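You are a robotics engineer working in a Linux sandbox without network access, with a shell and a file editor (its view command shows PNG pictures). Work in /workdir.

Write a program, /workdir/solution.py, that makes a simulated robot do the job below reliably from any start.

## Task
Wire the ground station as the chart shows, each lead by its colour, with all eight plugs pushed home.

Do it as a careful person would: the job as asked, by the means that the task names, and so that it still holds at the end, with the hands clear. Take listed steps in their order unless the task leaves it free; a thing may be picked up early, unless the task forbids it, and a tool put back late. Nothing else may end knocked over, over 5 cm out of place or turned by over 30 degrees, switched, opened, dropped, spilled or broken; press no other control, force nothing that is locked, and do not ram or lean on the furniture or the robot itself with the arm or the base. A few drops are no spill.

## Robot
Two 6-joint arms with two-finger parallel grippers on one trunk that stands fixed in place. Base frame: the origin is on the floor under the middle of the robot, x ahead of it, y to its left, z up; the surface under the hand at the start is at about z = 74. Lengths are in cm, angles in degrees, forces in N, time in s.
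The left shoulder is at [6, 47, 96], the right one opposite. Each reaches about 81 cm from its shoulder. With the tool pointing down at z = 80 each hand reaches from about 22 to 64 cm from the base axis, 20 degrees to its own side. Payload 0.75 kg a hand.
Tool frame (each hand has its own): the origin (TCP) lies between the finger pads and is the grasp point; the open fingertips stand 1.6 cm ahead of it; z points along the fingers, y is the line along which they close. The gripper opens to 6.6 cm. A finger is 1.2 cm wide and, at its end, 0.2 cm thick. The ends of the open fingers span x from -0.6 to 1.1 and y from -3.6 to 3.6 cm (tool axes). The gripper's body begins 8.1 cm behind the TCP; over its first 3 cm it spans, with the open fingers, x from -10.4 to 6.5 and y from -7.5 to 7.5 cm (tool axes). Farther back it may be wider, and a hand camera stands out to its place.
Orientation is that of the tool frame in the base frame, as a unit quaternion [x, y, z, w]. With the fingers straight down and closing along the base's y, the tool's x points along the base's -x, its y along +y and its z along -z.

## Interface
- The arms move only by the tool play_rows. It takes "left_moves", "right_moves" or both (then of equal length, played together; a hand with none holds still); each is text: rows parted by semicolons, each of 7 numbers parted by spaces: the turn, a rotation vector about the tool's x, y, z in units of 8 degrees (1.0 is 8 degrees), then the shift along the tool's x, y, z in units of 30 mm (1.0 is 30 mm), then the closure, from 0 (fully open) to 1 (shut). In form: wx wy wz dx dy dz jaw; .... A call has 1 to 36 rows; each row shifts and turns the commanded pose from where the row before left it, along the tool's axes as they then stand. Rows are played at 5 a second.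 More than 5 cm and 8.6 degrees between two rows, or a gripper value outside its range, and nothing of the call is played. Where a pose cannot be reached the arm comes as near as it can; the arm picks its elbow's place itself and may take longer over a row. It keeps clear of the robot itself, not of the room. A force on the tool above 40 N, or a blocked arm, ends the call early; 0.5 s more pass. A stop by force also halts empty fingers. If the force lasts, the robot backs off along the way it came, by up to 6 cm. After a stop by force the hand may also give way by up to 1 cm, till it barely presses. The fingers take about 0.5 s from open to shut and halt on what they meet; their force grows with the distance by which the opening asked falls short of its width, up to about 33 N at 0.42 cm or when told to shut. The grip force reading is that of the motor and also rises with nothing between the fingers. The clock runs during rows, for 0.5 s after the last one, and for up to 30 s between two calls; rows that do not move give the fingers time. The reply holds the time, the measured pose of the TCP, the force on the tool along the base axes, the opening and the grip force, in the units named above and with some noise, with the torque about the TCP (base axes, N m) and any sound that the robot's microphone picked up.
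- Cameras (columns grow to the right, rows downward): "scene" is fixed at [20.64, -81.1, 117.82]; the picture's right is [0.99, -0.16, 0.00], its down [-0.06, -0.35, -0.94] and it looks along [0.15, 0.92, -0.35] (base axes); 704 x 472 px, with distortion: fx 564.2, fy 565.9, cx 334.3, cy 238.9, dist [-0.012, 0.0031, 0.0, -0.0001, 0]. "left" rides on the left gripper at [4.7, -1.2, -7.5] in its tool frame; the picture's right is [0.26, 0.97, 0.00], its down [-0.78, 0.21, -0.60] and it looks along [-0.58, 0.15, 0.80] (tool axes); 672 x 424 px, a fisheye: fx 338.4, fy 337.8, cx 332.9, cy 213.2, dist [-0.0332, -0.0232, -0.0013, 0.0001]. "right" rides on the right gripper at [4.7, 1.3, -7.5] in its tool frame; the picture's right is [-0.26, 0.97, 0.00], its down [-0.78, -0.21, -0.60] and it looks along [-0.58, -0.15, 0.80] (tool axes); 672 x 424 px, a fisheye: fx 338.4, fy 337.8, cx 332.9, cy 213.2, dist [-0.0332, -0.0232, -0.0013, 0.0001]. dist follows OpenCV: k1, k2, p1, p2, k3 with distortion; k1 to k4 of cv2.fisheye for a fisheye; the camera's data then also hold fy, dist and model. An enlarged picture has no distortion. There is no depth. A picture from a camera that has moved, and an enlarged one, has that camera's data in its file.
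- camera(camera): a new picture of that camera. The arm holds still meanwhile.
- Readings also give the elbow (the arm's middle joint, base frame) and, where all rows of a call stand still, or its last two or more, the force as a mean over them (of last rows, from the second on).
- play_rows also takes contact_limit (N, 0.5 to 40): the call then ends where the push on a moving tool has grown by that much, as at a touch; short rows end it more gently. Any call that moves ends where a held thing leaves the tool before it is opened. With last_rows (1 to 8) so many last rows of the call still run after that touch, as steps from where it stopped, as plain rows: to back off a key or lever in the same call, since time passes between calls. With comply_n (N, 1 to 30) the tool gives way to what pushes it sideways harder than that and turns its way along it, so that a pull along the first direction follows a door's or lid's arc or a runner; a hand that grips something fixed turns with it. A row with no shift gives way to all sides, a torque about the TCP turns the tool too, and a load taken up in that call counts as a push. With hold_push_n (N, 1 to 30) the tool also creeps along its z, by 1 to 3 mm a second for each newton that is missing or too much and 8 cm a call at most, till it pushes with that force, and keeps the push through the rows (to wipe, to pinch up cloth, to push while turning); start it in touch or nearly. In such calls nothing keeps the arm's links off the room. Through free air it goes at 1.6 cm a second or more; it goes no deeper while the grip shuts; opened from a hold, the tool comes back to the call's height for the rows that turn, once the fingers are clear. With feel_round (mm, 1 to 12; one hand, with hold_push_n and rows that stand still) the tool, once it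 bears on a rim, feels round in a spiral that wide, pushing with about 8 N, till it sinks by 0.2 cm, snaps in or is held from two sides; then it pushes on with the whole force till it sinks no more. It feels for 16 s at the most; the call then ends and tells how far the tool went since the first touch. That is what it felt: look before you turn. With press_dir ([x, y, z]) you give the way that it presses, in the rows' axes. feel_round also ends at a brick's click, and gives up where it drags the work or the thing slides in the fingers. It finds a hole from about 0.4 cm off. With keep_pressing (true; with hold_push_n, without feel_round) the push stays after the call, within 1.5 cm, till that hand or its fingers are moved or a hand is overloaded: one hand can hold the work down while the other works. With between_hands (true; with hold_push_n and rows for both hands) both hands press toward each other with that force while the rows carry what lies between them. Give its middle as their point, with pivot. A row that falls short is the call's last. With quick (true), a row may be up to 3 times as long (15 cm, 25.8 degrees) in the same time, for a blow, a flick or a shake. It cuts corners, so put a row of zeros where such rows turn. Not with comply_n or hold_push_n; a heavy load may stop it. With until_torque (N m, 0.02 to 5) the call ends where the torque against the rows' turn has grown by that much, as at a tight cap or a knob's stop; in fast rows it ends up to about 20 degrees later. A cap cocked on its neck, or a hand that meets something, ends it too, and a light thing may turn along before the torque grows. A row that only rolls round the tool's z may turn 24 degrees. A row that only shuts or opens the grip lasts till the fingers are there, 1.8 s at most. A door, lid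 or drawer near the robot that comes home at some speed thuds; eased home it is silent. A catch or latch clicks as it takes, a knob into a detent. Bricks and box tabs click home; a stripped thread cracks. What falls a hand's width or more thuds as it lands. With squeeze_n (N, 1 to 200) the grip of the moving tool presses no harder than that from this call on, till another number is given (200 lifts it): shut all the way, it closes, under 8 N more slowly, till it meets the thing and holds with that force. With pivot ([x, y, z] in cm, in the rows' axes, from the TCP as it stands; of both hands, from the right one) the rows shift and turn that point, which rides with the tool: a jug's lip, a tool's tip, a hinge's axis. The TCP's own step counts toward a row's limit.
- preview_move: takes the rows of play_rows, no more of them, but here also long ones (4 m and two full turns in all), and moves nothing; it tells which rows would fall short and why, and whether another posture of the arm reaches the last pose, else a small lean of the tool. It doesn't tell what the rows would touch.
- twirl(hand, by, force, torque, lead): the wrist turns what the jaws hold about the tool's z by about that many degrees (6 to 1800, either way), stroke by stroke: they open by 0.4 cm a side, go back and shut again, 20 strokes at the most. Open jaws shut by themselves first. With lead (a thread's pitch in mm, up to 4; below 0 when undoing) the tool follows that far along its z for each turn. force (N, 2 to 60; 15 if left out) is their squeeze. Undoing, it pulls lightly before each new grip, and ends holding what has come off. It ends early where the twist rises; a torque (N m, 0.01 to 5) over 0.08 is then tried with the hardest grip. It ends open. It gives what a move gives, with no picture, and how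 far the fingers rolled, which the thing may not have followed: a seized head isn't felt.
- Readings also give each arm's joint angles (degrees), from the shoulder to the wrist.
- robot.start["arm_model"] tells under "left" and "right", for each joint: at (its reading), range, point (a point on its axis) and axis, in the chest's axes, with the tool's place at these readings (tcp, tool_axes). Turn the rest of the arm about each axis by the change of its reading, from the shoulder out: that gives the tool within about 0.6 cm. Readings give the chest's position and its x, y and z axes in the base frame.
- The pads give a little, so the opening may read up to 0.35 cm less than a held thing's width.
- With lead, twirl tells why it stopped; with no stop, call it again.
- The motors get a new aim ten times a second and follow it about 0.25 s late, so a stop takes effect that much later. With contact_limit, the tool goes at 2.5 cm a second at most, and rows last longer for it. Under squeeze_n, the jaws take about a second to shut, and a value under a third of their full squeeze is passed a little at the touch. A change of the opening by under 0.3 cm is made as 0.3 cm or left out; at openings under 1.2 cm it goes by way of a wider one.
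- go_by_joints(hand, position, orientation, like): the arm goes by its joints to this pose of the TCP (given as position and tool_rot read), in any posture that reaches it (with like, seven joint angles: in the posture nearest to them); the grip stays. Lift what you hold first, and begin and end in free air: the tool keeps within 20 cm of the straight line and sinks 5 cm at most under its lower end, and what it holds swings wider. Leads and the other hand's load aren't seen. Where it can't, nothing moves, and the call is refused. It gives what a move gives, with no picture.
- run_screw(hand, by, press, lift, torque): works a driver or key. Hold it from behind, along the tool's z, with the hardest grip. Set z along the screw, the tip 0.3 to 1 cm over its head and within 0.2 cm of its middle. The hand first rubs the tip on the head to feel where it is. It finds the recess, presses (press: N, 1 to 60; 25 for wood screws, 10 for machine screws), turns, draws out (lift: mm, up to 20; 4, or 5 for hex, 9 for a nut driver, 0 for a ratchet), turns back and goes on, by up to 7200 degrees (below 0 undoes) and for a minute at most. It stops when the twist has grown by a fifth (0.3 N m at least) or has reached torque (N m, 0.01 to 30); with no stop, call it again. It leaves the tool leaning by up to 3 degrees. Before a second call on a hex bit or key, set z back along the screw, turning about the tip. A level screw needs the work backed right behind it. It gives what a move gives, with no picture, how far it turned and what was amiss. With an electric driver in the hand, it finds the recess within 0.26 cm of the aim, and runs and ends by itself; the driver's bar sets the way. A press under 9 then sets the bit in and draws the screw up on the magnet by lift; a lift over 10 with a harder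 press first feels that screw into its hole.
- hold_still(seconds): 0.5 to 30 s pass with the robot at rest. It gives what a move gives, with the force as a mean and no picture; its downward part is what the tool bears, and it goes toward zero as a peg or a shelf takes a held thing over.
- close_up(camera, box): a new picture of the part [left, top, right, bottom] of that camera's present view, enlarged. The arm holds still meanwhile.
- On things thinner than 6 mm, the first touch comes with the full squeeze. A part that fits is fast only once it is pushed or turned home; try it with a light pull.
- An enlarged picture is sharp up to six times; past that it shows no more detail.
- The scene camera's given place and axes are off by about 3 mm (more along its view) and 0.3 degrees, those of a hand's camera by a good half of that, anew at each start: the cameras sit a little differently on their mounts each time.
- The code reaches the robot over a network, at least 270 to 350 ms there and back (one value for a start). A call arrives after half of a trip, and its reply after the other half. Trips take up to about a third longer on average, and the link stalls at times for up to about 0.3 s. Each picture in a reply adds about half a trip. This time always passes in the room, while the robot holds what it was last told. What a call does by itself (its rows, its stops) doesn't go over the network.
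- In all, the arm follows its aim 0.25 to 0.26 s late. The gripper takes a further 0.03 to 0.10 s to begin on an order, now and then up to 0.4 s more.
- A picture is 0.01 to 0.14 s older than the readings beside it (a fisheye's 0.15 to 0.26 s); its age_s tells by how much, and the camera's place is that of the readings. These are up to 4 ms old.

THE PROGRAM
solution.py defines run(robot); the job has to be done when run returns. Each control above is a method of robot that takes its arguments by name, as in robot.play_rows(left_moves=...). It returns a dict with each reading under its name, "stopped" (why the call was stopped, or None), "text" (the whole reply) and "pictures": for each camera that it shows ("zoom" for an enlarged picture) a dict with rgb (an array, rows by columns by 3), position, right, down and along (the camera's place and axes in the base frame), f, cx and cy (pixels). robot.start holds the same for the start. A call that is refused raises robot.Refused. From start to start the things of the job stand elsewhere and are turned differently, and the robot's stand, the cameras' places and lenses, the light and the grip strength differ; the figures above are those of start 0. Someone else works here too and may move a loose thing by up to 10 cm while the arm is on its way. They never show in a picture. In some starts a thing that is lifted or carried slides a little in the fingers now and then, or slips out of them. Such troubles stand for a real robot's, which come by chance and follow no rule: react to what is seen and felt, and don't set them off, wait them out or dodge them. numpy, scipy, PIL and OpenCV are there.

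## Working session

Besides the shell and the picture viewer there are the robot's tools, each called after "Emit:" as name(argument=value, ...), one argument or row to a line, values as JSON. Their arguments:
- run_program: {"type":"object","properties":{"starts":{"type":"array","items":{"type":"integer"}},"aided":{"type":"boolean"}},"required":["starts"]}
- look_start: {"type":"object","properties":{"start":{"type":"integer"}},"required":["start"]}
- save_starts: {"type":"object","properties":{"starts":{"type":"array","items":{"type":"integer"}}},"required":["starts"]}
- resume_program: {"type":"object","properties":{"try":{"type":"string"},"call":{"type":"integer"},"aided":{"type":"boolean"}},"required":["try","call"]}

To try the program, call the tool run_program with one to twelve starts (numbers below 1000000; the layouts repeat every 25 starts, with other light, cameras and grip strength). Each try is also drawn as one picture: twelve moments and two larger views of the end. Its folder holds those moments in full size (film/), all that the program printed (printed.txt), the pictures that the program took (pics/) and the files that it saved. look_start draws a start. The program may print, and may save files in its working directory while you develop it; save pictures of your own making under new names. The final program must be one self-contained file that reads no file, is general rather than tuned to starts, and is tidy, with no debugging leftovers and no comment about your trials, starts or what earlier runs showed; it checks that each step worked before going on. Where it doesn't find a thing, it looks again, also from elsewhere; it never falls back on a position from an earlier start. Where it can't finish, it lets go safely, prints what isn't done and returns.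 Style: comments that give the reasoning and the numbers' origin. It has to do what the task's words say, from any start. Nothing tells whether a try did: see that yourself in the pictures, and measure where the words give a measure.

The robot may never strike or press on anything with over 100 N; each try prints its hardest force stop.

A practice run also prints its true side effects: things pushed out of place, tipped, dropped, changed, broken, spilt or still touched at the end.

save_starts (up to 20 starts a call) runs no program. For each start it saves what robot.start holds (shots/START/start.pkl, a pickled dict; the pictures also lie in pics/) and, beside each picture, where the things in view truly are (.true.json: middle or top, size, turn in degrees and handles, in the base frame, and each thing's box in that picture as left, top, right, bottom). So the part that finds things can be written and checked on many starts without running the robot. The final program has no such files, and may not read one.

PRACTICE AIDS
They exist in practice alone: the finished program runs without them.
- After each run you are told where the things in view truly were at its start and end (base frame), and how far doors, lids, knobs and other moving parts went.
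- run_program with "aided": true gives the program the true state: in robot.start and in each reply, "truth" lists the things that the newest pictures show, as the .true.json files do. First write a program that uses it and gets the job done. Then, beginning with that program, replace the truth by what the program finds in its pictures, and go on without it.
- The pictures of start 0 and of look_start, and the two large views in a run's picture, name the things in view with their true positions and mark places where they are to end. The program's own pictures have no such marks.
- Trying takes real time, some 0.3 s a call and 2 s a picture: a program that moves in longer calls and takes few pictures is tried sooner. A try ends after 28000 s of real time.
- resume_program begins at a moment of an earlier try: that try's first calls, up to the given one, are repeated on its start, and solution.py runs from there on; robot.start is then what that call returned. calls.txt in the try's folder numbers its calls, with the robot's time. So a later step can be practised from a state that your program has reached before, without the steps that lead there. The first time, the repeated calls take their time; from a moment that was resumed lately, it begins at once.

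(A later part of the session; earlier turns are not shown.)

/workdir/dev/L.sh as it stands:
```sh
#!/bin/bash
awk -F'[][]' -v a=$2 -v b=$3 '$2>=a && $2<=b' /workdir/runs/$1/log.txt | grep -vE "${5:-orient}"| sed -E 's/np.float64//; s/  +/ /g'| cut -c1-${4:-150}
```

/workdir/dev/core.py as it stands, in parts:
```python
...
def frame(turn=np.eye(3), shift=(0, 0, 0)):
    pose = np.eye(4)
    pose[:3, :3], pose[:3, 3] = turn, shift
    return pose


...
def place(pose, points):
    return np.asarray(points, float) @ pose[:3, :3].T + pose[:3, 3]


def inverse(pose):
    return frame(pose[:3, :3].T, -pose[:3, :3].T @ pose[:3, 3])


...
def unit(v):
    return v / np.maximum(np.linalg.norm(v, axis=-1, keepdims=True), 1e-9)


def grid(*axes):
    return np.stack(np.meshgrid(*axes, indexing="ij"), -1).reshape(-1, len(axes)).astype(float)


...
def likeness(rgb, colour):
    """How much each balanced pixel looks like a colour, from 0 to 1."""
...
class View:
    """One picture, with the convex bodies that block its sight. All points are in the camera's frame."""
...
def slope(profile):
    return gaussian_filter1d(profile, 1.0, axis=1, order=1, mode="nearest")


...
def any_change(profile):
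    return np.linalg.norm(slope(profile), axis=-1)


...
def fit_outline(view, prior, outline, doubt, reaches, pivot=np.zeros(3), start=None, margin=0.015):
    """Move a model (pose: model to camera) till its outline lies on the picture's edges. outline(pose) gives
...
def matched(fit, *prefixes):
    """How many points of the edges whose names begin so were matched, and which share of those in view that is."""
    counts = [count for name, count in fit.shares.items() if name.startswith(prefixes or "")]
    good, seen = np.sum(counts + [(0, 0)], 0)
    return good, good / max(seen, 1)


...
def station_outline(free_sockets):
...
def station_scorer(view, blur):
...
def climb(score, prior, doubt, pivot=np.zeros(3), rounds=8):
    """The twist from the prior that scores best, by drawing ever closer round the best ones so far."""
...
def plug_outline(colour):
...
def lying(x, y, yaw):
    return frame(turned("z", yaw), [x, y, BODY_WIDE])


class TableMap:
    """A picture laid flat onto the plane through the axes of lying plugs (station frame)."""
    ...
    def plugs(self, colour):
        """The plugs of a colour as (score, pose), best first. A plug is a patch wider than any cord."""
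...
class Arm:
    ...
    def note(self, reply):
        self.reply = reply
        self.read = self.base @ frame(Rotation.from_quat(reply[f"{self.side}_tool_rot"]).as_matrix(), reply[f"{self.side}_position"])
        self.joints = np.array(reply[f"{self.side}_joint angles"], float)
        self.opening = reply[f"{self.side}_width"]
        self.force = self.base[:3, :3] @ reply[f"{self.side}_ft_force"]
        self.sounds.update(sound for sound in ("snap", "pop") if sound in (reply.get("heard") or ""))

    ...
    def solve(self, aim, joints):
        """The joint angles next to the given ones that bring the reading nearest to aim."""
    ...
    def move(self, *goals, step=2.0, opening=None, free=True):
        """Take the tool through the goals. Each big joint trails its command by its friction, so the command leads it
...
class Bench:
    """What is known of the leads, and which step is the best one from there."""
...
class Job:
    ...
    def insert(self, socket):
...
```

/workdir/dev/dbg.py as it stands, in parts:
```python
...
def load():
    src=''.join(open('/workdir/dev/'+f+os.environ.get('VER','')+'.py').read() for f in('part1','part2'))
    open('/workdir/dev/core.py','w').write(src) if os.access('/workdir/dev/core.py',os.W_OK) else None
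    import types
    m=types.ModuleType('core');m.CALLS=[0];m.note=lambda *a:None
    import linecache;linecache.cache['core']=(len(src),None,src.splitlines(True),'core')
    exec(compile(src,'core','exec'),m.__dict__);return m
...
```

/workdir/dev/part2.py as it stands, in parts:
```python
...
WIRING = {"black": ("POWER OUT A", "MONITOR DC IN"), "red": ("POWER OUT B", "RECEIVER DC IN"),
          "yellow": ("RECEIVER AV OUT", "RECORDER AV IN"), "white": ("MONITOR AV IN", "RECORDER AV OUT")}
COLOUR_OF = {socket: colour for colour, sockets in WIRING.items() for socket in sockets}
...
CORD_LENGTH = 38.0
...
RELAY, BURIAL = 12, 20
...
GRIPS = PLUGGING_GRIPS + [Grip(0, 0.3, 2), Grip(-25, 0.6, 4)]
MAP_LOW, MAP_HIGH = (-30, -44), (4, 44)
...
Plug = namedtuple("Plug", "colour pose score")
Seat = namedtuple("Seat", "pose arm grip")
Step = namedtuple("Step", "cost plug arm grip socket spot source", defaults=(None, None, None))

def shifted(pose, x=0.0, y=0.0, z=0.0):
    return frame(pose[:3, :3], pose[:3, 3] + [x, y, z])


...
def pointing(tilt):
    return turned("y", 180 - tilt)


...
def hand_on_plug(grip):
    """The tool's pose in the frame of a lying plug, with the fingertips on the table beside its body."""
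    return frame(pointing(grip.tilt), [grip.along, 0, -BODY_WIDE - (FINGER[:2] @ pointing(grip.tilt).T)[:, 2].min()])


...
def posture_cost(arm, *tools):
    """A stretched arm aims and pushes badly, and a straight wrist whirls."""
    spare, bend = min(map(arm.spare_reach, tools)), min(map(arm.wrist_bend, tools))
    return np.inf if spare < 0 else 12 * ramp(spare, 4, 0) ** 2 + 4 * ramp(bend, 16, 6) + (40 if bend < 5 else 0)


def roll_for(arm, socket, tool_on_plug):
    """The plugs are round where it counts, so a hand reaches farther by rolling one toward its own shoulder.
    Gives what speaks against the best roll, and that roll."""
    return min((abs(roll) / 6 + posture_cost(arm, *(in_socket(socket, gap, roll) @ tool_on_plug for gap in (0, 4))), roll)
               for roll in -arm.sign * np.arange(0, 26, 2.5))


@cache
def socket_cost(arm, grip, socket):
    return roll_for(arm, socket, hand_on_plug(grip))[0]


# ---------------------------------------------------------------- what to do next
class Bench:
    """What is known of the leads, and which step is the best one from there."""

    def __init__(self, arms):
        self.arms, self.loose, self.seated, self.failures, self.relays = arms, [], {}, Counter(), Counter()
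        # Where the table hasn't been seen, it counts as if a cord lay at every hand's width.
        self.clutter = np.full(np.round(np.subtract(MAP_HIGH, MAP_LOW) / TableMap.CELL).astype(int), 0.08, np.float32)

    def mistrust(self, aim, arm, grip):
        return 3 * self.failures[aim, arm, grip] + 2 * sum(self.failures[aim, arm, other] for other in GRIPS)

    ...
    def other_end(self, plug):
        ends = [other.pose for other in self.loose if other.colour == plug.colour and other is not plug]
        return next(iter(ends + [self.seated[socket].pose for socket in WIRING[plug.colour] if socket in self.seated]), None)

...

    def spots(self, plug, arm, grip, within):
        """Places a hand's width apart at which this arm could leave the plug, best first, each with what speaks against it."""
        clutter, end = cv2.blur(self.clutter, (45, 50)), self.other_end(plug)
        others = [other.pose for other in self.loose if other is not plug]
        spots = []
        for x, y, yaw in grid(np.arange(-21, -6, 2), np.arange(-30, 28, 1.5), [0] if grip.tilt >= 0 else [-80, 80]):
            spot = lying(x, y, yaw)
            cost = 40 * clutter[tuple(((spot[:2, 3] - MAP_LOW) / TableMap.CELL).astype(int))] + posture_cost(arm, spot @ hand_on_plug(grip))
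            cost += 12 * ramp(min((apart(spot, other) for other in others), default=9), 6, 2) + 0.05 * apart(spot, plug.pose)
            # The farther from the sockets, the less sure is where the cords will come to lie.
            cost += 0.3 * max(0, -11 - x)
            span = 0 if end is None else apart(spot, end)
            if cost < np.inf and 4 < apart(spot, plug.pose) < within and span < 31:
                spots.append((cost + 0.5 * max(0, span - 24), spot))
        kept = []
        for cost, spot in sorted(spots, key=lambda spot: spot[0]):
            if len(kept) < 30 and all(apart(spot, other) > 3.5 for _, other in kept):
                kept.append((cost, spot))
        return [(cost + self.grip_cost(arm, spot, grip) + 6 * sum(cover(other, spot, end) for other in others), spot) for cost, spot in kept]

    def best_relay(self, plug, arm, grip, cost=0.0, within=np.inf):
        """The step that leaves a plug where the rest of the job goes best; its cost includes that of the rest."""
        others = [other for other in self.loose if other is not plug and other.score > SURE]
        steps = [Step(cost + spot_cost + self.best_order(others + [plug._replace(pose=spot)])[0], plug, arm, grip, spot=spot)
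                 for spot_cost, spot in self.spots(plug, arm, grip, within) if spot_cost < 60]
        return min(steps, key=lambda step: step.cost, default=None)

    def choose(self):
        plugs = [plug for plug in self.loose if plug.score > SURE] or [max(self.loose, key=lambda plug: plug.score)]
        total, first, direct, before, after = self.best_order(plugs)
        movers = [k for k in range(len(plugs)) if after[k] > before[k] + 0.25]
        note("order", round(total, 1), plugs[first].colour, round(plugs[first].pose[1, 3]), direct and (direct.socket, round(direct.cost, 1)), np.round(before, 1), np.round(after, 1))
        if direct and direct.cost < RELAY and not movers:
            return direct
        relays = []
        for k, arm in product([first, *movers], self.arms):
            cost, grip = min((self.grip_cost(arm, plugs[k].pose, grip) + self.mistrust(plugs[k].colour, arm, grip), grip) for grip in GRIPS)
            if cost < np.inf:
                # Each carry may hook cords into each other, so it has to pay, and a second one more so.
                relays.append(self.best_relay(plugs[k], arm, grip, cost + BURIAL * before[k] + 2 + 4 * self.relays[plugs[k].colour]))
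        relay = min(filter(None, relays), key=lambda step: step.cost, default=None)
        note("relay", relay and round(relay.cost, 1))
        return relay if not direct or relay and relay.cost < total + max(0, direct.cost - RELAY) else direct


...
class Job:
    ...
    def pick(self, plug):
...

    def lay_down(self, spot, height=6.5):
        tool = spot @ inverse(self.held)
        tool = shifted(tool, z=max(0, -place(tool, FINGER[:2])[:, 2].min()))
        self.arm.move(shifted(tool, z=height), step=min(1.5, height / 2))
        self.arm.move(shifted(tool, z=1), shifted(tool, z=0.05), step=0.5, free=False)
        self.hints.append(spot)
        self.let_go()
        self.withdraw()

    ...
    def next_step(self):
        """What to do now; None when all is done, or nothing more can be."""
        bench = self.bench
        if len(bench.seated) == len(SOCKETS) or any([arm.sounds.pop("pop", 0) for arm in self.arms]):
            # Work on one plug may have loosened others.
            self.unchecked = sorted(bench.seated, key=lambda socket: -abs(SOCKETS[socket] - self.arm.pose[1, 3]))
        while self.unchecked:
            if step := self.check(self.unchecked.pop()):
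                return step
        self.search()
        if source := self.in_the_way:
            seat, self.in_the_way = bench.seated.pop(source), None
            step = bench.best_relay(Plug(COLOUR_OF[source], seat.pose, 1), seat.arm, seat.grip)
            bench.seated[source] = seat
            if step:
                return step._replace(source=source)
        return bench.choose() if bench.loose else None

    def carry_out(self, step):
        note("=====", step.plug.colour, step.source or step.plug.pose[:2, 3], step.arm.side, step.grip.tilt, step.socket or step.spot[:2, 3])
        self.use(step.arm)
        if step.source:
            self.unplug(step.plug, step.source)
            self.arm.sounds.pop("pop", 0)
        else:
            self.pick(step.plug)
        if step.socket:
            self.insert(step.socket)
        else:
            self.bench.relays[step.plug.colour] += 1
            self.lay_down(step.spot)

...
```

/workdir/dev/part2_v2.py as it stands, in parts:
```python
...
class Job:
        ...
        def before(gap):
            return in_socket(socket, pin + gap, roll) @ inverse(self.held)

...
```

View /workdir/pics/a.png

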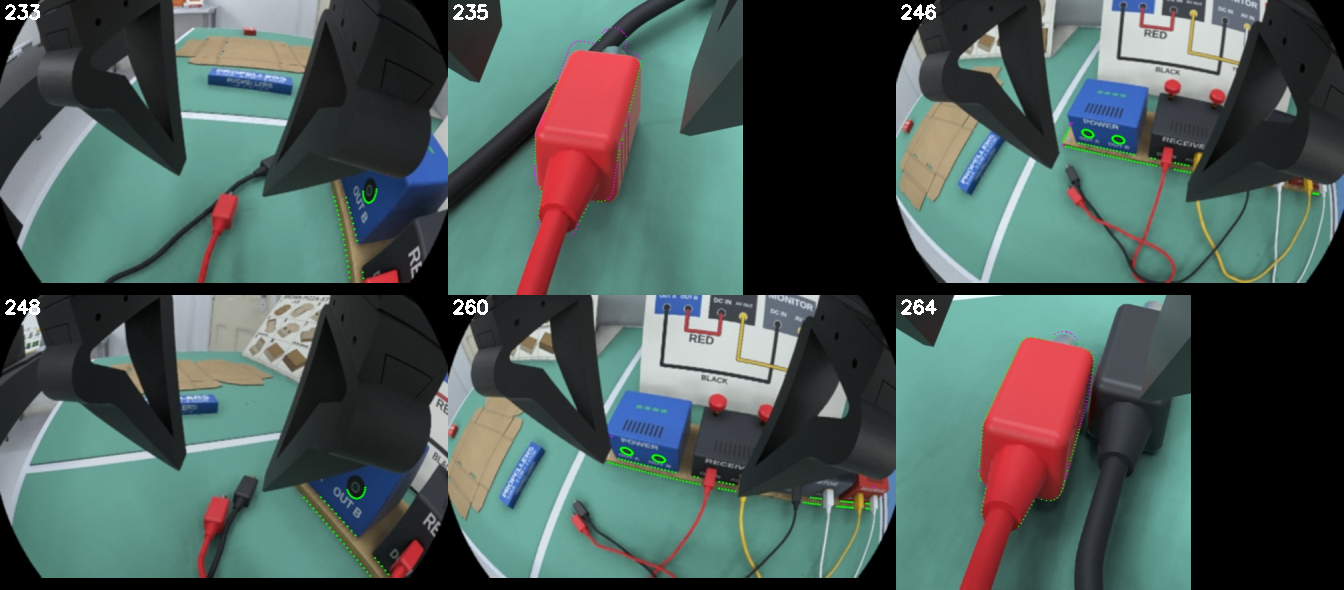

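```bash
cd /workdir && dev/L.sh 018_start30 250 266 170 'orient|creep|push'; dev/L.sh 018_start30 366 410 170 'orient|creep|push|plug|gap' ; python - <<'E'
import re
p='/workdir/dev/part2.py';s=open(p).read()
s=s.replace('''Step = namedtuple("Step", "cost plug arm grip socket spot source", defaults=(None, None, None))''','''Step = namedtuple("Step", "cost plug arm grip socket spot source hoist", defaults=(None, None, None, False))''')
s=s.replace('''        self.arms, self.loose, self.seated, self.failures, self.relays = arms, [], {}, Counter(), Counter()
''','''        self.arms, self.loose, self.seated = arms, [], {}
        self.failures, self.relays, self.hoists = Counter(), Counter(), Counter()
''')
s=s.replace('''    def spots(self, plug, arm, grip, within):
        """Places a hand's width apart at which this arm could leave the plug, best first, each with what speaks against it."""
        clutter, end = cv2.blur(self.clutter, (45, 50)), self.other_end(plug)
        others = [other.pose for other in self.loose if other is not plug]
''','''    def crowding(self, x, y):
        """What speaks against a place for the cords and things that lie within a gripper's opening round it."""
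        row, column = (np.subtract((x, y), MAP_LOW) / TableMap.CELL).astype(int)
        return 40 * self.clutter[row - 25:row + 25, column - 22:column + 23].mean()

    def spots(self, plug, arm, grip, within):
        """Places a hand's width apart at which this arm could leave the plug, best first, each with what speaks against it."""
        others, end = [other.pose for other in self.loose if other is not plug], self.other_end(plug)
''')
s=s.replace('''            cost = 40 * clutter[tuple(((spot[:2, 3] - MAP_LOW) / TableMap.CELL).astype(int))] + posture_cost(arm, spot @ hand_on_plug(grip))
''','''            cost = self.crowding(x, y) + posture_cost(arm, spot @ hand_on_plug(grip))
''')
s=s.replace('''        return min(steps, key=lambda step: step.cost, default=None)

    def choose(self):
''','''        return cheapest(steps)

    def relay(self, plug, cost=0.0):
        """The best way, with either arm, to lay a loose plug elsewhere."""
        steps = []
        for arm in self.arms:
            grip_cost, grip = min((self.grip_cost(arm, plug.pose, grip) + self.mistrust(plug.colour, arm, grip), grip) for grip in GRIPS)
            if grip_cost < np.inf:
                steps.append(self.best_relay(plug, arm, grip, cost + grip_cost))
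        return cheapest(steps)

    def vacate(self, socket):
        """The step that pulls a seated plug and lays it on the table."""
        seat = self.seated.pop(socket)
        step = self.best_relay(Plug(COLOUR_OF[socket], seat.pose, 1), seat.arm, seat.grip)
        self.seated[socket] = seat
        return step and step._replace(source=socket)

    def fetch_lost(self):
        """A plug that isn't on the table hangs on another lead, or off the edge. Its own cord is the handle to it."""
        for colour, sockets in WIRING.items():
            loose, seated = [plug for plug in self.loose if plug.colour == colour], self.seated.keys() & sockets
            if len(loose) + len(seated) == 1 and self.hoists[colour] < 4:
                self.hoists[colour] += 1
                if step := self.relay(*loose) if loose else self.vacate(*seated):
                    return step._replace(hoist=True)
        return None

    def choose(self):
''')
old=s[s.index("        relays = []\n        for k, arm in product"):s.index('        note("relay", relay')]
s=s.replace(old,'''        # Each carry may hook cords into each other, so it has to pay, and a second one more so.
        relay = cheapest(self.relay(plugs[k], BURIAL * before[k] + 2 + 4 * self.relays[plugs[k].colour]) for k in (first, *movers))
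''')
s=s.replace('''@cache
def socket_cost(arm, grip, socket):
    return roll_for(arm, socket, hand_on_plug(grip))[0]
''','''@cache
def socket_cost(arm, grip, socket):
    return roll_for(arm, socket, hand_on_plug(grip))[0]


def cheapest(steps):
    return min(filter(None, steps), key=lambda step: step.cost, default=None)
''')
old=s[s.index("        if source := self.in_the_way:"):s.index("    def carry_out")]
s=s.replace(old,'''        blocking, self.in_the_way = self.in_the_way, None
        return blocking and bench.vacate(blocking) or bench.fetch_lost() or (bench.choose() if bench.loose else None)

''')
s=s.replace('''    def lay_down(self, spot, height=6.5):
''','''    def hoist(self, spot):
        """Lift the held plug by its cord's length, which draws the other one to the clear place under the hand.
        The hand points forward, so that the arm reaches that high and the cord hangs from the boot without a kink."""
        arm = self.arm
        tops = [frame(pointing(60), [x, y, CORD_LENGTH + 3]) for x, y in grid([-8, -12, -16], np.arange(-30, 31, 2))]
        top = min(tops, key=lambda top: posture_cost(arm, top) + self.bench.crowding(top[0, 3] - 4, top[1, 3]) + 0.3 * abs(abs(top[1, 3] - spot[1, 3]) - 12))
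        note("HOIST", top[:3, 3])
        arm.move(top, step=1.2)
        self.hints.append(lying(*top[:2, 3], 0))
        # Lowered backward, the hanging plug comes to lie with its pin toward the station.
        arm.move(shifted(top, x=-10, z=-16), step=1.2)

    def lay_down(self, spot, height=6.5):
''')
s=s.replace('''            self.pick(step.plug)
        if step.socket:
''','''            self.pick(step.plug)
        if step.hoist:
            self.hoist(step.spot)
        if step.socket:
''')
open(p,'w').write(s)
E
git diff --stat 2>/dev/null | tail -1; cat dev/mock.py
```

```text
[259] TEXT heard: snap
[265] plug [(92, 108), (8, 17), (1, 23)] [ 0.03 0.03 0.03 0.74 -0.43 0.39]
[265] gap RECEIVER AV OUT -0.03 0.8
[265] order 18.1 red 15 ('POWER OUT B', (0.0)) [0. 0. 0.] [0. 0. 0.]
[265] ===== red [-6.9 14.8] left 25 POWER OUT B
[368] loose 
[370] loose 
[372] loose 
[375] loose 
[377] loose 
[379] loose 
[382] loose 
[384] loose 
[387] loose 
[389] loose 
[392] loose 
[394] loose 
[397] loose 
[400] loose 
[402] loose 
[405] loose 
[407] END 7
"""kinematic mock with stale pictures and random troubles: catches plain errors"""
import sys,os,pickle,json,random;sys.path.insert(0,'/workdir/dev')
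import dbg,numpy as np,cv2
from scipy.spatial.transform import Rotation
n=int(sys.argv[1]);trouble=float(sys.argv[2]);random.seed(n)
os.makedirs(f'/tmp/mock{n}',exist_ok=True);os.chdir(f'/tmp/mock{n}')
class R:
    class Refused(Exception):pass
    def __init__(s):
        s.start=pickle.load(open(f'/workdir/shots/{n}/start.pkl','rb'));s.now={k:v for k,v in s.start.items() if k not in('pictures','arm_model')};s.job=None;s.push=0
    def reply(s,**k):return {**s.now,'stopped':None,'text':'','pictures':{},**k}
    def play_rows(s,**k):
        (name,text),=k.items();h=name.split('_')[0];m=s.m
        P=m.frame(Rotation.from_quat(s.now[h+'_tool_rot']).as_matrix(),s.now[h+'_position'])
        s.before=P;P=getattr(s,h,P)
        for row in text.split(';'):
            r=np.array(row.split(),float);assert np.linalg.norm(r[:3])*8<8.6 and np.linalg.norm(r[3:6])*3<5 and 0<=r[6]<=1,r
            P=P@m.frame(m.rotation(r[:3]*8),r[3:6]*3)
        arm=[a for a in s.job.arms if a.side==h][0];setattr(s,h,P)
        j=arm.solve(arm.base@P,arm.joints);P=m.inverse(arm.base)@m.twisted(arm.base@P,-arm.forward(j)[1][:,:3]@arm.lag)
        s.now.update({h+'_tool_rot':Rotation.from_matrix(P[:3,:3]).as_quat(),h+'_position':P[:3,3],h+'_joint angles':list(j),h+'_width':max(1.28,6.6*(1-r[6]))})
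        caller=[f.name for f in __import__('traceback').extract_stack()]
        if 'push' in caller and 'strain' in caller:
            Q=m.inverse(arm.base)@m.shifted(arm.base@s.before,x=0.3);s.now.update({h+'_tool_rot':Rotation.from_matrix(Q[:3,:3]).as_quat(),h+'_position':Q[:3,3]})
            if random.random()<0.3:return s.reply(heard='snap')
        if random.random()<trouble/10:setattr(s,h,P);return s.reply(stopped='mock stop',heard='pop')
        return s.reply()
    def camera(s,camera):return s.reply(pictures={camera:s.start['pictures'][camera]})
    def close_up(s,camera,box):return s.reply(pictures={'zoom':s.start['pictures'][camera]})
    def go_by_joints(s,**k):raise s.Refused('mock')
r=R()
def entry(m,spy):
    r.m=m;init=m.Job.__init__;sp=m.Job.spot_plugs;fp=m.Job.fit_plug;co=m.Job.carry_out;ca=m.Job.cord_across;world=[]
    def init2(job,robot):
        init(job,robot);r.job=job
        T=[t for t in json.load(open(f'/workdir/shots/{n}/pics/000_scene.true.json'))['things'] if 'plug' in t['name']]
        for t,c in zip(T,['red']*2+['black']*2+['yellow']*2+['white']*2):
            P=job.arms[0].base@m.frame(m.turned('z',t['yaw']+90),t['centre']);world.append(m.Plug(c,m.lying(*P[:2,3],m.heading(P)),1))
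    def sp2(job):
        sp(job);job.bench.loose=[]
        for c in m.WIRING:job.bench.loose+=[p._replace() for p in world if p.colour==c][:len(job.bench.free_sockets(c))]
    def fp2(job,view,colour,prior,doubt,*a,**k):
        f,_=fp(job,view,colour,prior,doubt);return f._replace(pose=prior,step=np.eye(6)[0]*(-0.6 if random.random()<trouble else 0)),0.9
    def co2(job,step):
        co(job,step)
        if not step.source:
            p=min([p for p in world if p.colour==step.plug.colour],key=lambda p:m.apart(p.pose,step.plug.pose));world[:]=[q for q in world if q is not p]+[p]
        else:p=[p for p in world if p.colour==step.plug.colour][-1]
        if step.spot is not None:world[:]=[p._replace(pose=step.spot)]+[q for q in world if q is not p]
    def ca2(job,*a):
        ca(job,*a);return random.choice(list(job.bench.seated)) if job.bench.seated and random.random()<trouble else None
    m.Job.__init__,m.Job.spot_plugs,m.Job.fit_plug,m.Job.carry_out,m.Job.cord_across=init2,sp2,fp2,co2,ca2
    m.Arm.learn=lambda *a:None
    m.run(spy)
dbg.run(r,entry,keep=True)
os.system('grep -E "=====|FAILED|END" log.txt | cut -c1-100|tail -%s; grep -A40 Traceback log.txt | tail -12'%(sys.argv[3] if sys.argv[3:] else 3))
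```

```bash
cd /workdir && cat > solution.py <<'E'
import sys; sys.path.insert(0,'/workdir/dev')
import dbg
def entry(m,r):
    f=m.Bench.fetch_lost
    m.Bench.fetch_lost=lambda b:f(b) if m.LIVE() else None
    m.run(r)
def run(robot): dbg.run(robot,entry,replay=('018_start30',405))
E
(timeout 500 python dev/mock.py 1 0 3 & timeout 500 python dev/mock.py 3 0.07 5; wait)
```

```text
[181] ===== black [-7.12 21.85] left 15 POWER OUT A
[213] ===== black [-19.   6.] right 25 MONITOR DC IN
[266] END 8
[201] ===== yellow [-15.  -6.] right 25 RECORDER AV IN
[225] ===== black [-19.   6.] right 25 MONITOR DC IN
[263] ===== yellow RECORDER AV IN right 25 RECORDER AV IN
[299] ===== white MONITOR AV IN right 25 MONITOR AV IN
[349] END 8
```

Emit:
resume_program(
  try="018_start30",
  call=405,
)

```text
start 30: the program ran to its end; ended at 1019 s after 115 calls; force stops 1, the hardest at 40 N; side effects: none; picture: runs/019_start30/film.png
truly, at the start (base frame, cm): power lead middle [35.9, 3.4, 74.3]; power plug middle [47.7, 5.5, 74.7], turned -97.0 degrees; power plug middle [46.8, -1.6, 74.7], turned -97.0 degrees; power lead middle [26.5, 14.6, 74.3]; power plug middle [38.5, 15.6, 74.7], turned -102.0 degrees; power plug middle [37.0, 8.6, 74.7], turned -102.0 degrees; video lead middle [28.2, -2.0, 74.4]; video plug middle [39.4, 2.8, 74.7], turned -84.0 degrees; video plug middle [40.2, -4.4, 74.7], turned -84.0 degrees; video lead middle [29.5, -15.0, 74.3]; video plug middle [41.0, -19.3, 74.7], turned -127.0 degrees; video plug middle [36.6, -25.0, 74.7], turned -127.0 degrees; propeller carton middle [42.0, 36.0, 74.9], turned -6.0 degrees
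truly, at the end (base frame, cm): power lead middle [39.4, 7.5, 76.0]; power plug middle [49.3, 11.6, 78.4], turned -90.0 degrees; power plug middle [49.2, 4.2, 78.5], turned 172.0 degrees; power lead middle [39.8, 4.0, 76.3]; power plug middle [49.3, 16.4, 78.4], turned -89.0 degrees; power plug middle [49.3, -8.6, 78.4], turned -90.0 degrees; video lead middle [39.3, -11.0, 76.4]; video plug middle [49.5, -0.6, 78.4], turned -90.0 degrees; video plug middle [49.5, -22.2, 78.4], turned -90.0 degrees; video lead middle [38.2, -21.0, 76.2]; video plug middle [49.5, -14.6, 78.4], turned -90.0 degrees; video plug middle [49.5, -27.0, 78.4], turned -90.0 degrees; propeller carton middle [42.0, 36.0, 74.9], turned -6.0 degrees; brown pizza-style box right front ear middle [32.6, 46.4, 74.1], turned to -0.0 degrees (shut 90.0, open 0.0); brown pizza-style box right side middle [41.8, 46.4, 74.1], turned to 0.0 degrees (shut 90.0, open 0.0); brown pizza-style box wall top middle [30.0, 57.5, 74.1], turned to -0.0 degrees (shut 90.0, open 0.0)
truly, parts that move: brown pizza-style box right front ear turns from 90 (shut) to 0 (open) degrees: -0 at the start, -0 to -0 on the way, -0 at the end; brown pizza-style box right side turns from 90 (shut) to 0 (open) degrees: 0 at the start, 0 to 0 on the way, 0 at the end; brown pizza-style box wall top turns from 90 (shut) to 0 (open) degrees: -0 at the start, -0 to -0 on the way, -0 at the end; brown pizza-style box right back ear turns from 90 (shut) to 0 (open) degrees: 0 at the start, 0 to 0 on the way, 0 at the end
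```

```bash
cd /workdir && dev/L.sh 019_start30 405 600 170 'orient|creep|push|plug \[|gap|mouth|pull'; ls runs/019_start30 runs/019_start30/film
```

```text
[405] loose 
[405] ===== red POWER OUT B left 25 [-11. 25.5]
[410] down [-6.3 7.3 2.4] [ 0.17 -0.08 0.09]
[411] width 1.29
[416] TEXT heard: pop
[418] HOIST [-16. 14. 41.]
[427] loose red(-15,11,30:0.97)
[429] loose red(-15,11,33:1.19) red(-11,26,-12:0.89)
[429] order 16.9 red 11 ('RECEIVER DC IN', (0.1)) [0.8 0. ] [0. 0.]
[429] ===== red [-15.4 11.2] left 25 RECEIVER DC IN
[431] loose red(-15,11,24:1.13) red(-11,26,-12:0.69)
[434] down [-3.7 5.5 2.9] [ 0.14 -0.03 0.02]
[435] width 1.29
[441] AGAIN [-0.06 25.42 0.54]
[443] AGAIN [ 0.21 2.92 -0.93]
[457] TEXT heard: snap
[465] loose red(-11,25,21:0.94)
[465] order 0.3 red 25 ('POWER OUT B', (0.0)) [0.] [0]
[465] ===== red [-10.9 25.2] left 25 POWER OUT B
[467] loose red(-11,25,21:1.17)
[470] down [-3.7 4.3 3.9] [0.12 0.05 0.22]
[471] width 1.29
[490] TEXT heard: snap
[520] END 8
runs/019_start30:
calls.txt
film
film.png
log.txt
ov
pics
printed.txt
raw
solution.py
tape.pkl

runs/019_start30/film:
00_0s.png
01_42s.png
02_80s.png
03_119s.png
04_170s.png
05_243s.png
06_344s.png
07_476s.png
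08_656s.png
09_770s.png
10_900s.png
11_1019s.png
```

View /workdir/runs/019_start30/film.png

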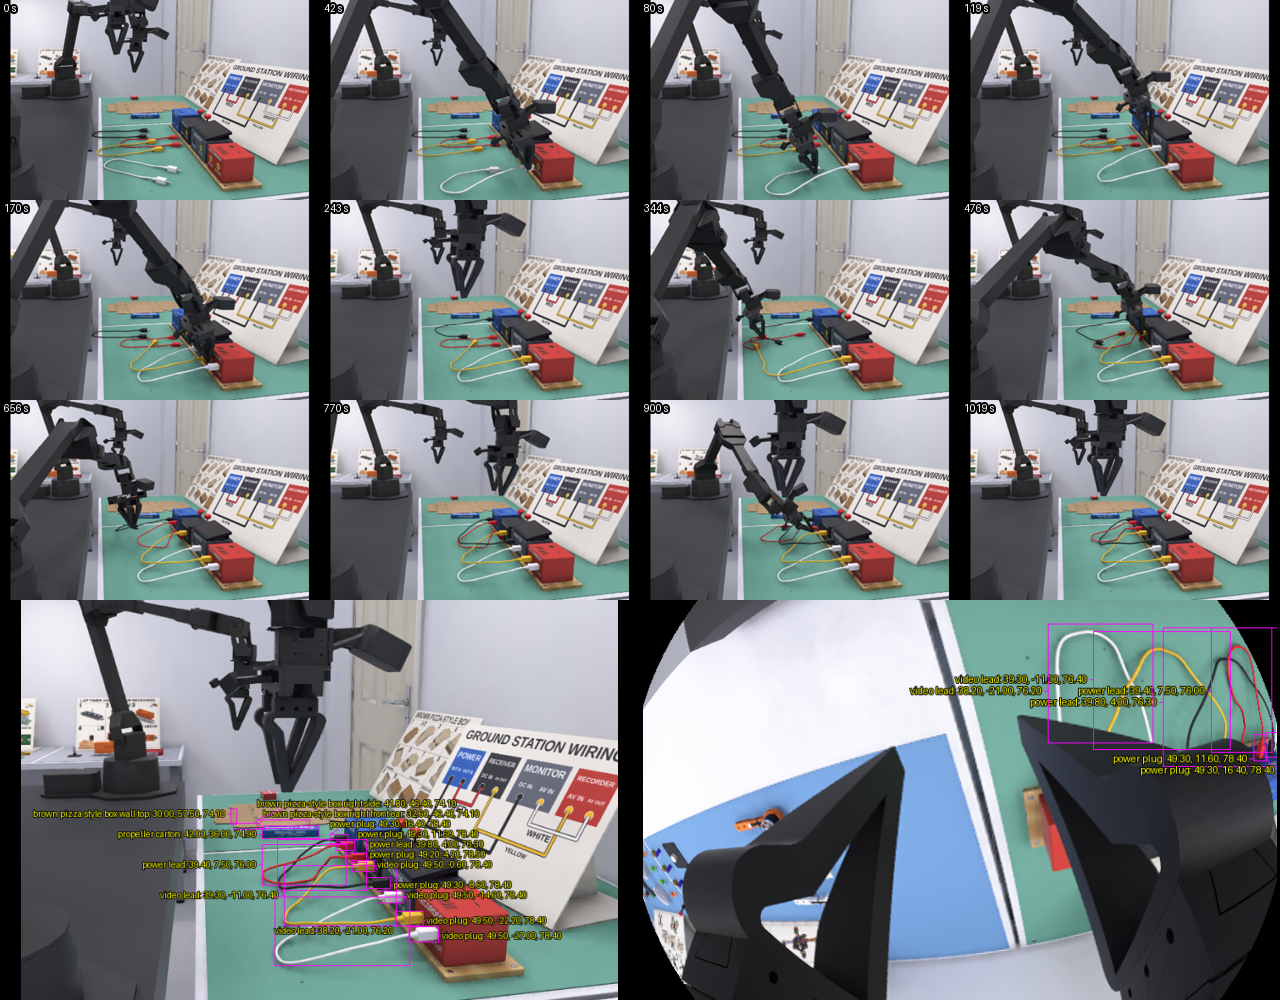

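```bash
cd /workdir && cat > dev/t_bad.py <<'E'
import sys,glob,pickle,re;sys.path.insert(0,'/workdir/dev')
import dbg,numpy as np,cv2
m=dbg.load()
def view_of(r):
    p=dict(r['pic']);p['rgb']=cv2.imdecode(p['rgb'],1);return m.View(p,r['blockers'])
def good(fit,doubt):
    rings,board=m.matched(fit,'ring'),m.matched(fit,'board');s=fit.step@np.linalg.solve(doubt,fit.step)
    return rings[0]>=12 and rings[1]>.6 and board[0]>=12 and s<25,np.round([*rings,*board,s],2)
for f in sorted(glob.glob('/workdir/runs/018_start*/log.txt')):
    for l in open(f):
        if 'orient BAD' not in l:continue
        n=int(l[1:l.index(']')]);r=pickle.load(open(f.replace('log.txt',f'raw/{n:03d}.pkl'),'rb'));F=r['fits'][0];v=view_of(r)
        rings=[c for k,c in F['shares'].items() if k.startswith('ring')];rings=np.sum(rings+[(0,0)],0)
        if rings[1]<12:continue
        edges=m.station_outline(m.SOCKETS);pivot=r['pose'][:3,3]
        start=m.climb(m.station_scorer(v,2.5),F['prior'],F['doubt'],pivot)
        a=m.fit_outline(v,F['prior'],lambda _:edges,F['doubt'],(0.7,0.5,0.3,0.2,0.15),pivot,start)
        b=m.fit_outline(v,F['prior'],lambda _:edges,F['doubt'],(1.2,0.9,0.7,0.5,0.3,0.2,0.15),pivot)
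        print(f.split('/')[3][4:],n,rings,round(np.trace(F['doubt']),2),'climb',*good(a,F['doubt']),a.step[:3],'wide',*good(b,F['doubt']),b.step[:3])
E
python dev/t_bad.py
```

```text
start29 159 [23 43] 0.2 climb False [22.    0.51 36.    0.86  0.47] [ 0.06  0.03 -0.01] wide False [23.    0.53 36.    0.86  0.45] [ 0.07  0.02 -0.01]
start3 101 [10 16] 0.19 climb False [10.    0.62 39.    0.85  1.59] [0.   0.04 0.14] wide False [10.    0.67 39.    0.85  1.57] [0.   0.03 0.14]
start3 169 [25 43] 0.14 climb False [25.    0.58 26.    0.96  0.82] [-0.05 -0.06 -0.03] wide False [25.    0.58 26.    0.96  0.82] [-0.05 -0.06 -0.03]
start31 163 [ 4 18] 0.27 climb False [10.    0.43 66.    0.92  0.95] [-0.06 -0.04  0.01] wide False [ 5.    0.29 66.    0.93  0.35] [-0.02 -0.01 -0.01]
start31 275 [11 16] 0.13 climb False [ 9.    0.56 37.    0.8   0.45] [ 0.02  0.03 -0.02] wide False [ 9.    0.64 37.    0.8   0.54] [ 0.02  0.03 -0.02]
start33 6 [ 18 108] 37.29 climb False [18.    0.17  2.    0.05  1.22] [-0.63  0.04  0.17] wide False [33.    0.38  2.    0.05  0.82] [-1.21 -1.22  0.17]
start33 200 [22 37] 0.16 climb False [19.    0.51 45.    0.87  3.15] [-0.1   0.12 -0.05] wide False [14.    0.56 47.    0.89  1.67] [-0.04  0.12 -0.1 ]
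start33 245 [ 1 22] 0.18 climb False [ 4.    0.16 55.    0.82  0.47] [-0.04 -0.02  0.01] wide False [ 2.    0.09 55.    0.82  0.23] [-0.03 -0.01 -0.  ]
start34 89 [ 0 14] 0.1 climb False [ 0.    0.   53.    1.    0.26] [0.01 0.   0.01] wide False [ 0.    0.   53.    1.    0.25] [0.01 0.   0.01]
start34 96 [22 46] 0.15 climb False [22.    0.48 75.    0.97  0.44] [-0.03  0.05  0.  ] wide False [22.    0.48 75.    0.97  0.44] [-0.03  0.05  0.  ]
start34 122 [25 48] 0.1 climb False [25.    0.52 53.    0.96  0.53] [ 0.02 -0.    0.06] wide False [25.    0.52 53.    0.96  0.53] [ 0.02 -0.    0.06]
start34 129 [34 71] 0.15 climb False [34.    0.48 95.    0.9   0.38] [-0.05  0.03  0.03] wide False [34.    0.48 95.    0.9   0.38] [-0.05  0.03  0.03]
start34 191 [ 8 27] 39.06 climb False [ 8.    0.3  43.    0.88  2.08] [ 0.95  2.76 -1.15] wide True [16.    1.   35.    0.97  0.36] [-0.76 -0.26  0.26]
start38 454 [ 9 12] 0.14 climb False [ 8.    0.67 46.    0.92  0.66] [-0.03 -0.05  0.01] wide False [ 8.    0.67 46.    0.92  0.66] [-0.03 -0.05  0.01]
start40 13 [ 3 55] 0.75 climb True [52.    1.   52.    0.93  4.99] [-0.44 -0.17 -0.31] wide True [52.    1.   52.    0.93  4.99] [-0.44 -0.17 -0.31]
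start40 337 [ 9 13] 0.13 climb False [11.    0.85 41.    0.82  0.09] [-0.01 -0.    0.01] wide False [ 5.    0.45 42.    0.82  0.04] [-0. -0.  0.]
start7 8 [ 8 40] 38.74 climb False [ 8.    0.2  22.    0.92  1.05] [ 0.69  1.21 -1.02] wide True [56.    1.   20.    0.95  1.96] [-0.42  0.38  0.2 ]
start7 15 [ 3 41] 40.1 climb False [ 2.    0.05 53.    0.9   1.41] [ 0.82  1.67 -1.68] wide True [54.    1.   46.    0.92  4.97] [-0.44  0.76 -0.08]
```

```bash
cd /workdir && cat > dev/t_blk.py <<'E'
import sys,glob,pickle,re;sys.path.insert(0,'/workdir/dev')
import dbg,numpy as np,cv2
m=dbg.load()
def view_of(r):
    p=dict(r['pic']);p['rgb']=cv2.imdecode(p['rgb'],1);return m.View(p,r['blockers'])
groups=[]
for f in sorted(glob.glob('/workdir/runs/01[78]_start*/log.txt')):
    g=None
    for l in open(f):
        if '=====' in l:
            g=None
            if 'black' in l and 'MONITOR' in l:g=[];groups.append(g)
        if '] push' in l or '] creep' in l:g=None
        if g is not None and '] mouth' in l:g.append(f.replace('log.txt','raw/%03d.pkl'%int(l[1:l.index(']')])))
groups=[g for g in groups if len(g)>1]
def leaving2(keep):
    def leaving(colour):
        def response(profile):
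            like=m.likeness(profile,colour)
            inner=np.pad(like,((0,0),(3,0)),'edge')[:,:-3];outer=np.pad(like,((0,0),(0,3)),'edge')[:,3:]
            r=m.any_change(profile)*inner*(1-0.8*outer)
            if colour=='black':
                r=np.maximum(r,keep*inner*np.maximum(m.slope(profile@m.unit(np.array([0,.6,1.]))),0)) if keep else r
            return r
        return response
    return leaving
for keep in eval(sys.argv[1]):
    m.leaving=leaving2(keep);rows=[]
    for g in groups:
        P=[];S=[];first=None
        for f in g:
            r=pickle.load(open(f,'rb'));F=[F for F in r['fits'] if F['caller']=='plug sight'][0];v=view_of(r)
            if first is None:first=F['prior']
            doubt=F['doubt']
            fits=[m.fit_outline(v,first,m.plug_outline('black'),doubt,(0.3,0.2,0.15,0.1,0.07,0.05,0.04),start=s,margin=None) for s in m.grid([0,-.4,.4],[0],[0,-.3,.3],[0],[0],[0])]
            fit=max(fits,key=lambda fit:m.matched(fit)[0]-2*fit.step@np.linalg.solve(doubt,fit.step))
            Q=m.inverse(first)@fit.pose;P.append([*m.place(Q,[2.3,0,0]),fit.step[4]]);S.append(m.matched(fit,'body')[1])
        rows.append([*np.ptp(P,axis=0),np.mean(S)]);print(keep,g[0].split('/')[3],g[0][-7:-4],len(g),np.array(rows[-1]),np.mean(P,0)) if len(sys.argv)>2 else 0
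    print('keep',keep,'mean',np.mean(rows,0),'median',np.median(rows,0))
E
(python dev/t_blk.py [0] v > /tmp/b0 & python dev/t_blk.py [1] v > /tmp/b1; wait); paste /tmp/b0 <(cut -d'[' -f2- /tmp/b1)
```

```text
0 017_start0 271 3 [0.09 0.02 0.07 0.5  0.32] [ 2.23 -0.06 -0.36  8.26]	0.14 0.06 0.41 7.28 0.45] [ 2.16  0.01 -0.23  7.12]
0 017_start1 337 2 [0.03 0.01 0.02 0.61 0.21] [ 2.45  0.03  0.02 -2.82]	0.03 0.01 0.01 0.38 0.49] [ 2.44  0.02  0.02 -2.51]
0 017_start11 218 2 [0.   0.02 0.05 0.92 0.37] [ 2.32 -0.   -0.   -2.08]	0.06 0.01 0.03 1.86 0.51] [ 2.34  0.01 -0.01 -2.24]
0 017_start14 286 3 [0.02 0.   0.02 0.25 0.26] [ 2.47 -0.04  0.03 -2.65]	0.03 0.   0.01 1.05 0.58] [ 2.5  -0.06  0.04 -3.19]
0 017_start18 411 2 [0.08 0.03 0.01 1.56 0.34] [ 2.88  0.03  0.07 -4.67]	0.01 0.01 0.01 0.27 0.48] [ 2.86 -0.09  0.03 -4.08]
0 017_start21 397 2 [0.02 0.   0.01 0.82 0.37] [ 2.35 -0.01 -0.01 -3.64]	0.01 0.   0.01 0.59 0.5 ] [ 2.34 -0.01  0.   -3.44]
0 017_start21 437 2 [0.01 0.   0.02 0.49 0.33] [ 2.43  0.02  0.24 -6.3 ]	0.07 0.02 0.01 0.67 0.59] [ 2.4  -0.01  0.21 -5.29]
0 017_start3 348 2 [0.04 0.   0.02 0.35 0.22] [ 2.5  -0.03 -0.   -2.45]	0.03 0.01 0.   0.62 0.69] [ 2.48 -0.04  0.01 -2.32]
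0 017_start7 588 2 [0.05 0.   0.03 0.3  0.41] [ 2.23 -0.   -0.05  0.78]	0.03 0.01 0.01 0.53 0.66] [ 2.25 -0.01 -0.07  0.9 ]
0 018_start27 195 2 [0.01 0.01 0.02 0.35 0.4 ] [ 2.3   0.01  0.   -0.95]	0.05 0.01 0.01 0.18 0.55] [ 2.34  0.02 -0.02 -1.04]
0 018_start29 316 2 [0.05 0.   0.02 1.85 0.21] [ 2.63  0.11 -0.16 -1.83]	0.04 0.   0.03 1.79 0.43] [ 2.66  0.12 -0.18 -2.24]
0 018_start3 269 2 [0.05 0.04 0.05 1.95 0.4 ] [ 2.41  0.01 -0.01 -3.2 ]	0.04 0.01 0.06 0.39 0.47] [ 2.4   0.07 -0.01 -3.37]
0 018_start30 346 2 [0.01 0.   0.01 0.42 0.12] [ 2.39 -0.    0.05 -2.14]	0.01 0.01 0.05 0.39 0.41] [ 2.55 -0.07 -0.04 -4.94]
0 018_start31 145 2 [0.   0.04 0.06 1.1  0.35] [ 2.19  0.01  0.05 -2.72]	0.05 0.08 0.02 0.43 0.48] [ 2.23  0.06  0.08 -4.04]
0 018_start33 201 2 [0.01 0.04 0.08 1.36 0.26] [ 2.25 -0.02  0.07 -0.4 ]	0.08 0.09 0.03 0.92 0.46] [ 2.27  0.03  0.09 -1.19]
0 018_start34 097 2 [0.02 0.02 0.1  2.29 0.27] [ 2.43 -0.05 -0.01 -3.74]	0.   0.01 0.   0.01 0.45] [ 2.45 -0.04  0.01 -4.44]
0 018_start35 278 2 [0.02 0.01 0.02 0.34 0.19] [  2.37   0.03   0.44 -10.23]	0.04 0.02 0.1  2.92 0.45] [ 2.51 -0.1  -0.12 -5.87]
0 018_start37 289 6 [0.07 0.17 0.14 4.47 0.17] [ 2.45  0.01 -0.11 -2.1 ]	0.07 0.02 0.05 2.44 0.43] [ 2.49  0.03 -0.15 -2.4 ]
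0 018_start37 317 2 [0.05 0.03 0.44 3.52 0.35] [ 2.29  0.04 -0.43  5.94]	0.04 0.   0.28 4.44 0.55] [ 2.18  0.08 -0.63 12.72]
0 018_start38 232 4 [0.09 0.01 0.07 3.66 0.25] [ 2.38 -0.03  0.03 -2.68]	0.08 0.01 0.05 3.03 0.6 ] [ 2.43 -0.05 -0.   -3.12]
0 018_start40 285 2 [0.01 0.03 0.03 0.73 0.15] [ 2.39 -0.01  0.02 -2.6 ]	0.04 0.   0.03 0.18 0.42] [ 2.42 -0.06  0.02 -3.52]
0 018_start7 360 2 [0.01 0.   0.01 0.11 0.34] [ 2.61  0.01 -0.1  -3.1 ]	0.02 0.   0.01 0.08 0.5 ] [ 2.61 -0.05 -0.13 -2.55]
keep 0 mean [0.03 0.02 0.06 1.27 0.29] median [0.02 0.01 0.03 0.78 0.29]	0.04 0.02 0.06 1.39 0.51] median [0.04 0.01 0.02 0.61 0.48]
```

```bash
cd /workdir && sed -i 's/m.unit(np.array(\[0,.6,1.\]))/np.array(MIX)/; s/^groups=\[\]$/groups=[];MIX=eval(__import__("os").environ.get("MIX","[0,.5,.86]"))/' dev/t_blk.py && (python dev/t_blk.py [0.5] & MIX="[-1,0,1.2]" python dev/t_blk.py [1] v; wait)
```

```text
keep 0.5 mean [0.04 0.02 0.04 0.87 0.39] median [0.03 0.01 0.03 0.65 0.39]
1 017_start0 271 3 [0.09 0.02 0.06 0.62 0.32] [ 2.23 -0.05 -0.36  8.28]
1 017_start1 337 2 [0.02 0.01 0.01 0.31 0.25] [ 2.45  0.03  0.02 -2.81]
1 017_start11 218 2 [0.   0.02 0.06 1.02 0.37] [ 2.32 -0.   -0.   -2.04]
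1 017_start14 286 3 [0.02 0.01 0.01 0.22 0.28] [ 2.47 -0.04  0.03 -2.62]
1 017_start18 411 2 [0.02 0.02 0.   0.33 0.34] [ 2.89  0.03  0.06 -4.77]
1 017_start21 397 2 [0.04 0.   0.02 1.53 0.42] [ 2.33 -0.01  0.01 -3.5 ]
1 017_start21 437 2 [0.01 0.01 0.01 0.28 0.34] [ 2.42  0.02  0.23 -5.94]
1 017_start3 348 2 [0.02 0.01 0.02 0.05 0.27] [ 2.51 -0.03  0.   -2.72]
1 017_start7 588 2 [0.04 0.01 0.03 0.29 0.47] [ 2.23  0.   -0.05  0.78]
1 018_start27 195 2 [0.01 0.01 0.02 0.42 0.44] [ 2.3   0.01  0.   -0.97]
1 018_start29 316 2 [0.03 0.   0.01 1.02 0.21] [ 2.61  0.12 -0.16 -1.25]
1 018_start3 269 2 [0.05 0.03 0.05 1.91 0.42] [ 2.4   0.01 -0.01 -3.12]
1 018_start30 346 2 [0.03 0.01 0.   0.69 0.13] [ 2.38 -0.    0.06 -2.02]
1 018_start31 145 2 [0.01 0.01 0.03 0.87 0.4 ] [ 2.19  0.01  0.07 -3.04]
1 018_start33 201 2 [0.   0.   0.01 0.2  0.37] [ 2.26 -0.03  0.1  -1.26]
1 018_start34 097 2 [0.06 0.01 0.08 2.67 0.28] [ 2.41 -0.04 -0.   -3.55]
1 018_start35 278 2 [0.02 0.   0.02 0.38 0.24] [  2.37   0.03   0.44 -10.22]
1 018_start37 289 6 [0.25 0.18 0.43 1.76 0.26] [ 2.48  0.01 -0.21 -1.49]
1 018_start37 317 2 [0.03 0.03 0.43 3.64 0.35] [ 2.27  0.04 -0.43  6.11]
1 018_start38 232 4 [0.07 0.01 0.06 2.56 0.25] [ 2.36 -0.03  0.01 -1.67]
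1 018_start40 285 2 [0.04 0.02 0.01 1.32 0.16] [ 2.41 -0.    0.01 -2.87]
1 018_start7 360 2 [0.   0.   0.01 0.17 0.38] [ 2.62  0.02 -0.1  -3.14]
keep 1 mean [0.04 0.02 0.06 1.01 0.32] median [0.03 0.01 0.02 0.66 0.33]
```

```bash
cd /workdir && python - <<'E'
s=open('dev/t_blk.py').read()
s=s.replace("r=np.maximum(r,keep*inner*np.maximum(m.slope(profile@np.array(MIX)),0)) if keep else r","r=m.any_change(profile)*inner*(1-(1-keep)*outer)")
open('dev/t_blk2.py','w').write(s)
E
(python dev/t_blk2.py [0.35] & python dev/t_blk2.py [0.5] v; wait)
```

```text
keep 0.35 mean [0.04 0.01 0.05 1.09 0.42] median [0.03 0.01 0.03 0.65 0.41]
0.5 017_start0 271 3 [0.08 0.01 0.05 0.73 0.48] [ 2.14 -0.03 -0.34  9.34]
0.5 017_start1 337 2 [0.05 0.01 0.03 0.77 0.5 ] [ 2.45  0.03  0.02 -2.77]
0.5 017_start11 218 2 [0.   0.   0.   0.11 0.66] [ 2.32 -0.01  0.03 -2.68]
0.5 017_start14 286 3 [0.05 0.01 0.02 0.75 0.61] [ 2.52 -0.05  0.09 -4.54]
0.5 017_start18 411 2 [0.06 0.13 0.06 0.64 0.42] [ 2.81 -0.02  0.05 -3.51]
0.5 017_start21 397 2 [0.   0.   0.03 0.67 0.62] [ 2.33 -0.02  0.04 -4.27]
0.5 017_start21 437 2 [0.   0.01 0.02 0.51 0.56] [ 2.44  0.01  0.24 -6.4 ]
0.5 017_start3 348 2 [0.01 0.   0.03 0.81 0.7 ] [ 2.53 -0.03  0.04 -3.77]
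0.5 017_start7 588 2 [0.01 0.   0.02 0.18 0.69] [ 2.23 -0.01 -0.05  0.83]
0.5 018_start27 195 2 [0.01 0.   0.04 0.66 0.77] [ 2.3   0.02  0.   -0.94]
0.5 018_start29 316 2 [0.03 0.   0.03 1.47 0.32] [ 2.65  0.11 -0.17 -2.07]
0.5 018_start3 269 2 [0.02 0.   0.02 0.62 0.71] [ 2.39  0.02 -0.01 -2.75]
0.5 018_start30 346 2 [0.05 0.01 0.05 0.2  0.36] [ 2.53 -0.08  0.   -5.09]
0.5 018_start31 145 2 [0.03 0.02 0.01 0.59 0.67] [ 2.21  0.01  0.07 -3.45]
0.5 018_start33 201 2 [0.03 0.02 0.01 0.34 0.55] [ 2.25 -0.04  0.11 -0.98]
0.5 018_start34 097 2 [0.03 0.01 0.03 1.13 0.46] [ 2.42 -0.03  0.03 -4.28]
0.5 018_start35 278 2 [0.11 0.13 0.57 5.65 0.38] [ 2.44 -0.04  0.14 -7.66]
0.5 018_start37 289 6 [0.12 0.02 0.02 3.17 0.39] [ 2.45  0.04 -0.13 -1.78]
0.5 018_start37 317 2 [0.03 0.01 0.05 2.99 0.53] [ 2.28  0.07 -0.62  6.92]
0.5 018_start38 232 4 [0.08 0.01 0.05 3.2  0.59] [ 2.42 -0.05  0.01 -3.08]
0.5 018_start40 285 2 [0.05 0.   0.05 0.34 0.45] [ 2.45 -0.06  0.   -3.81]
0.5 018_start7 360 2 [0.   0.   0.02 0.22 0.59] [ 2.63  0.01 -0.11 -3.18]
keep 0.5 mean [0.04 0.02 0.06 1.17 0.55] median [0.03 0.01 0.03 0.67 0.55]
```

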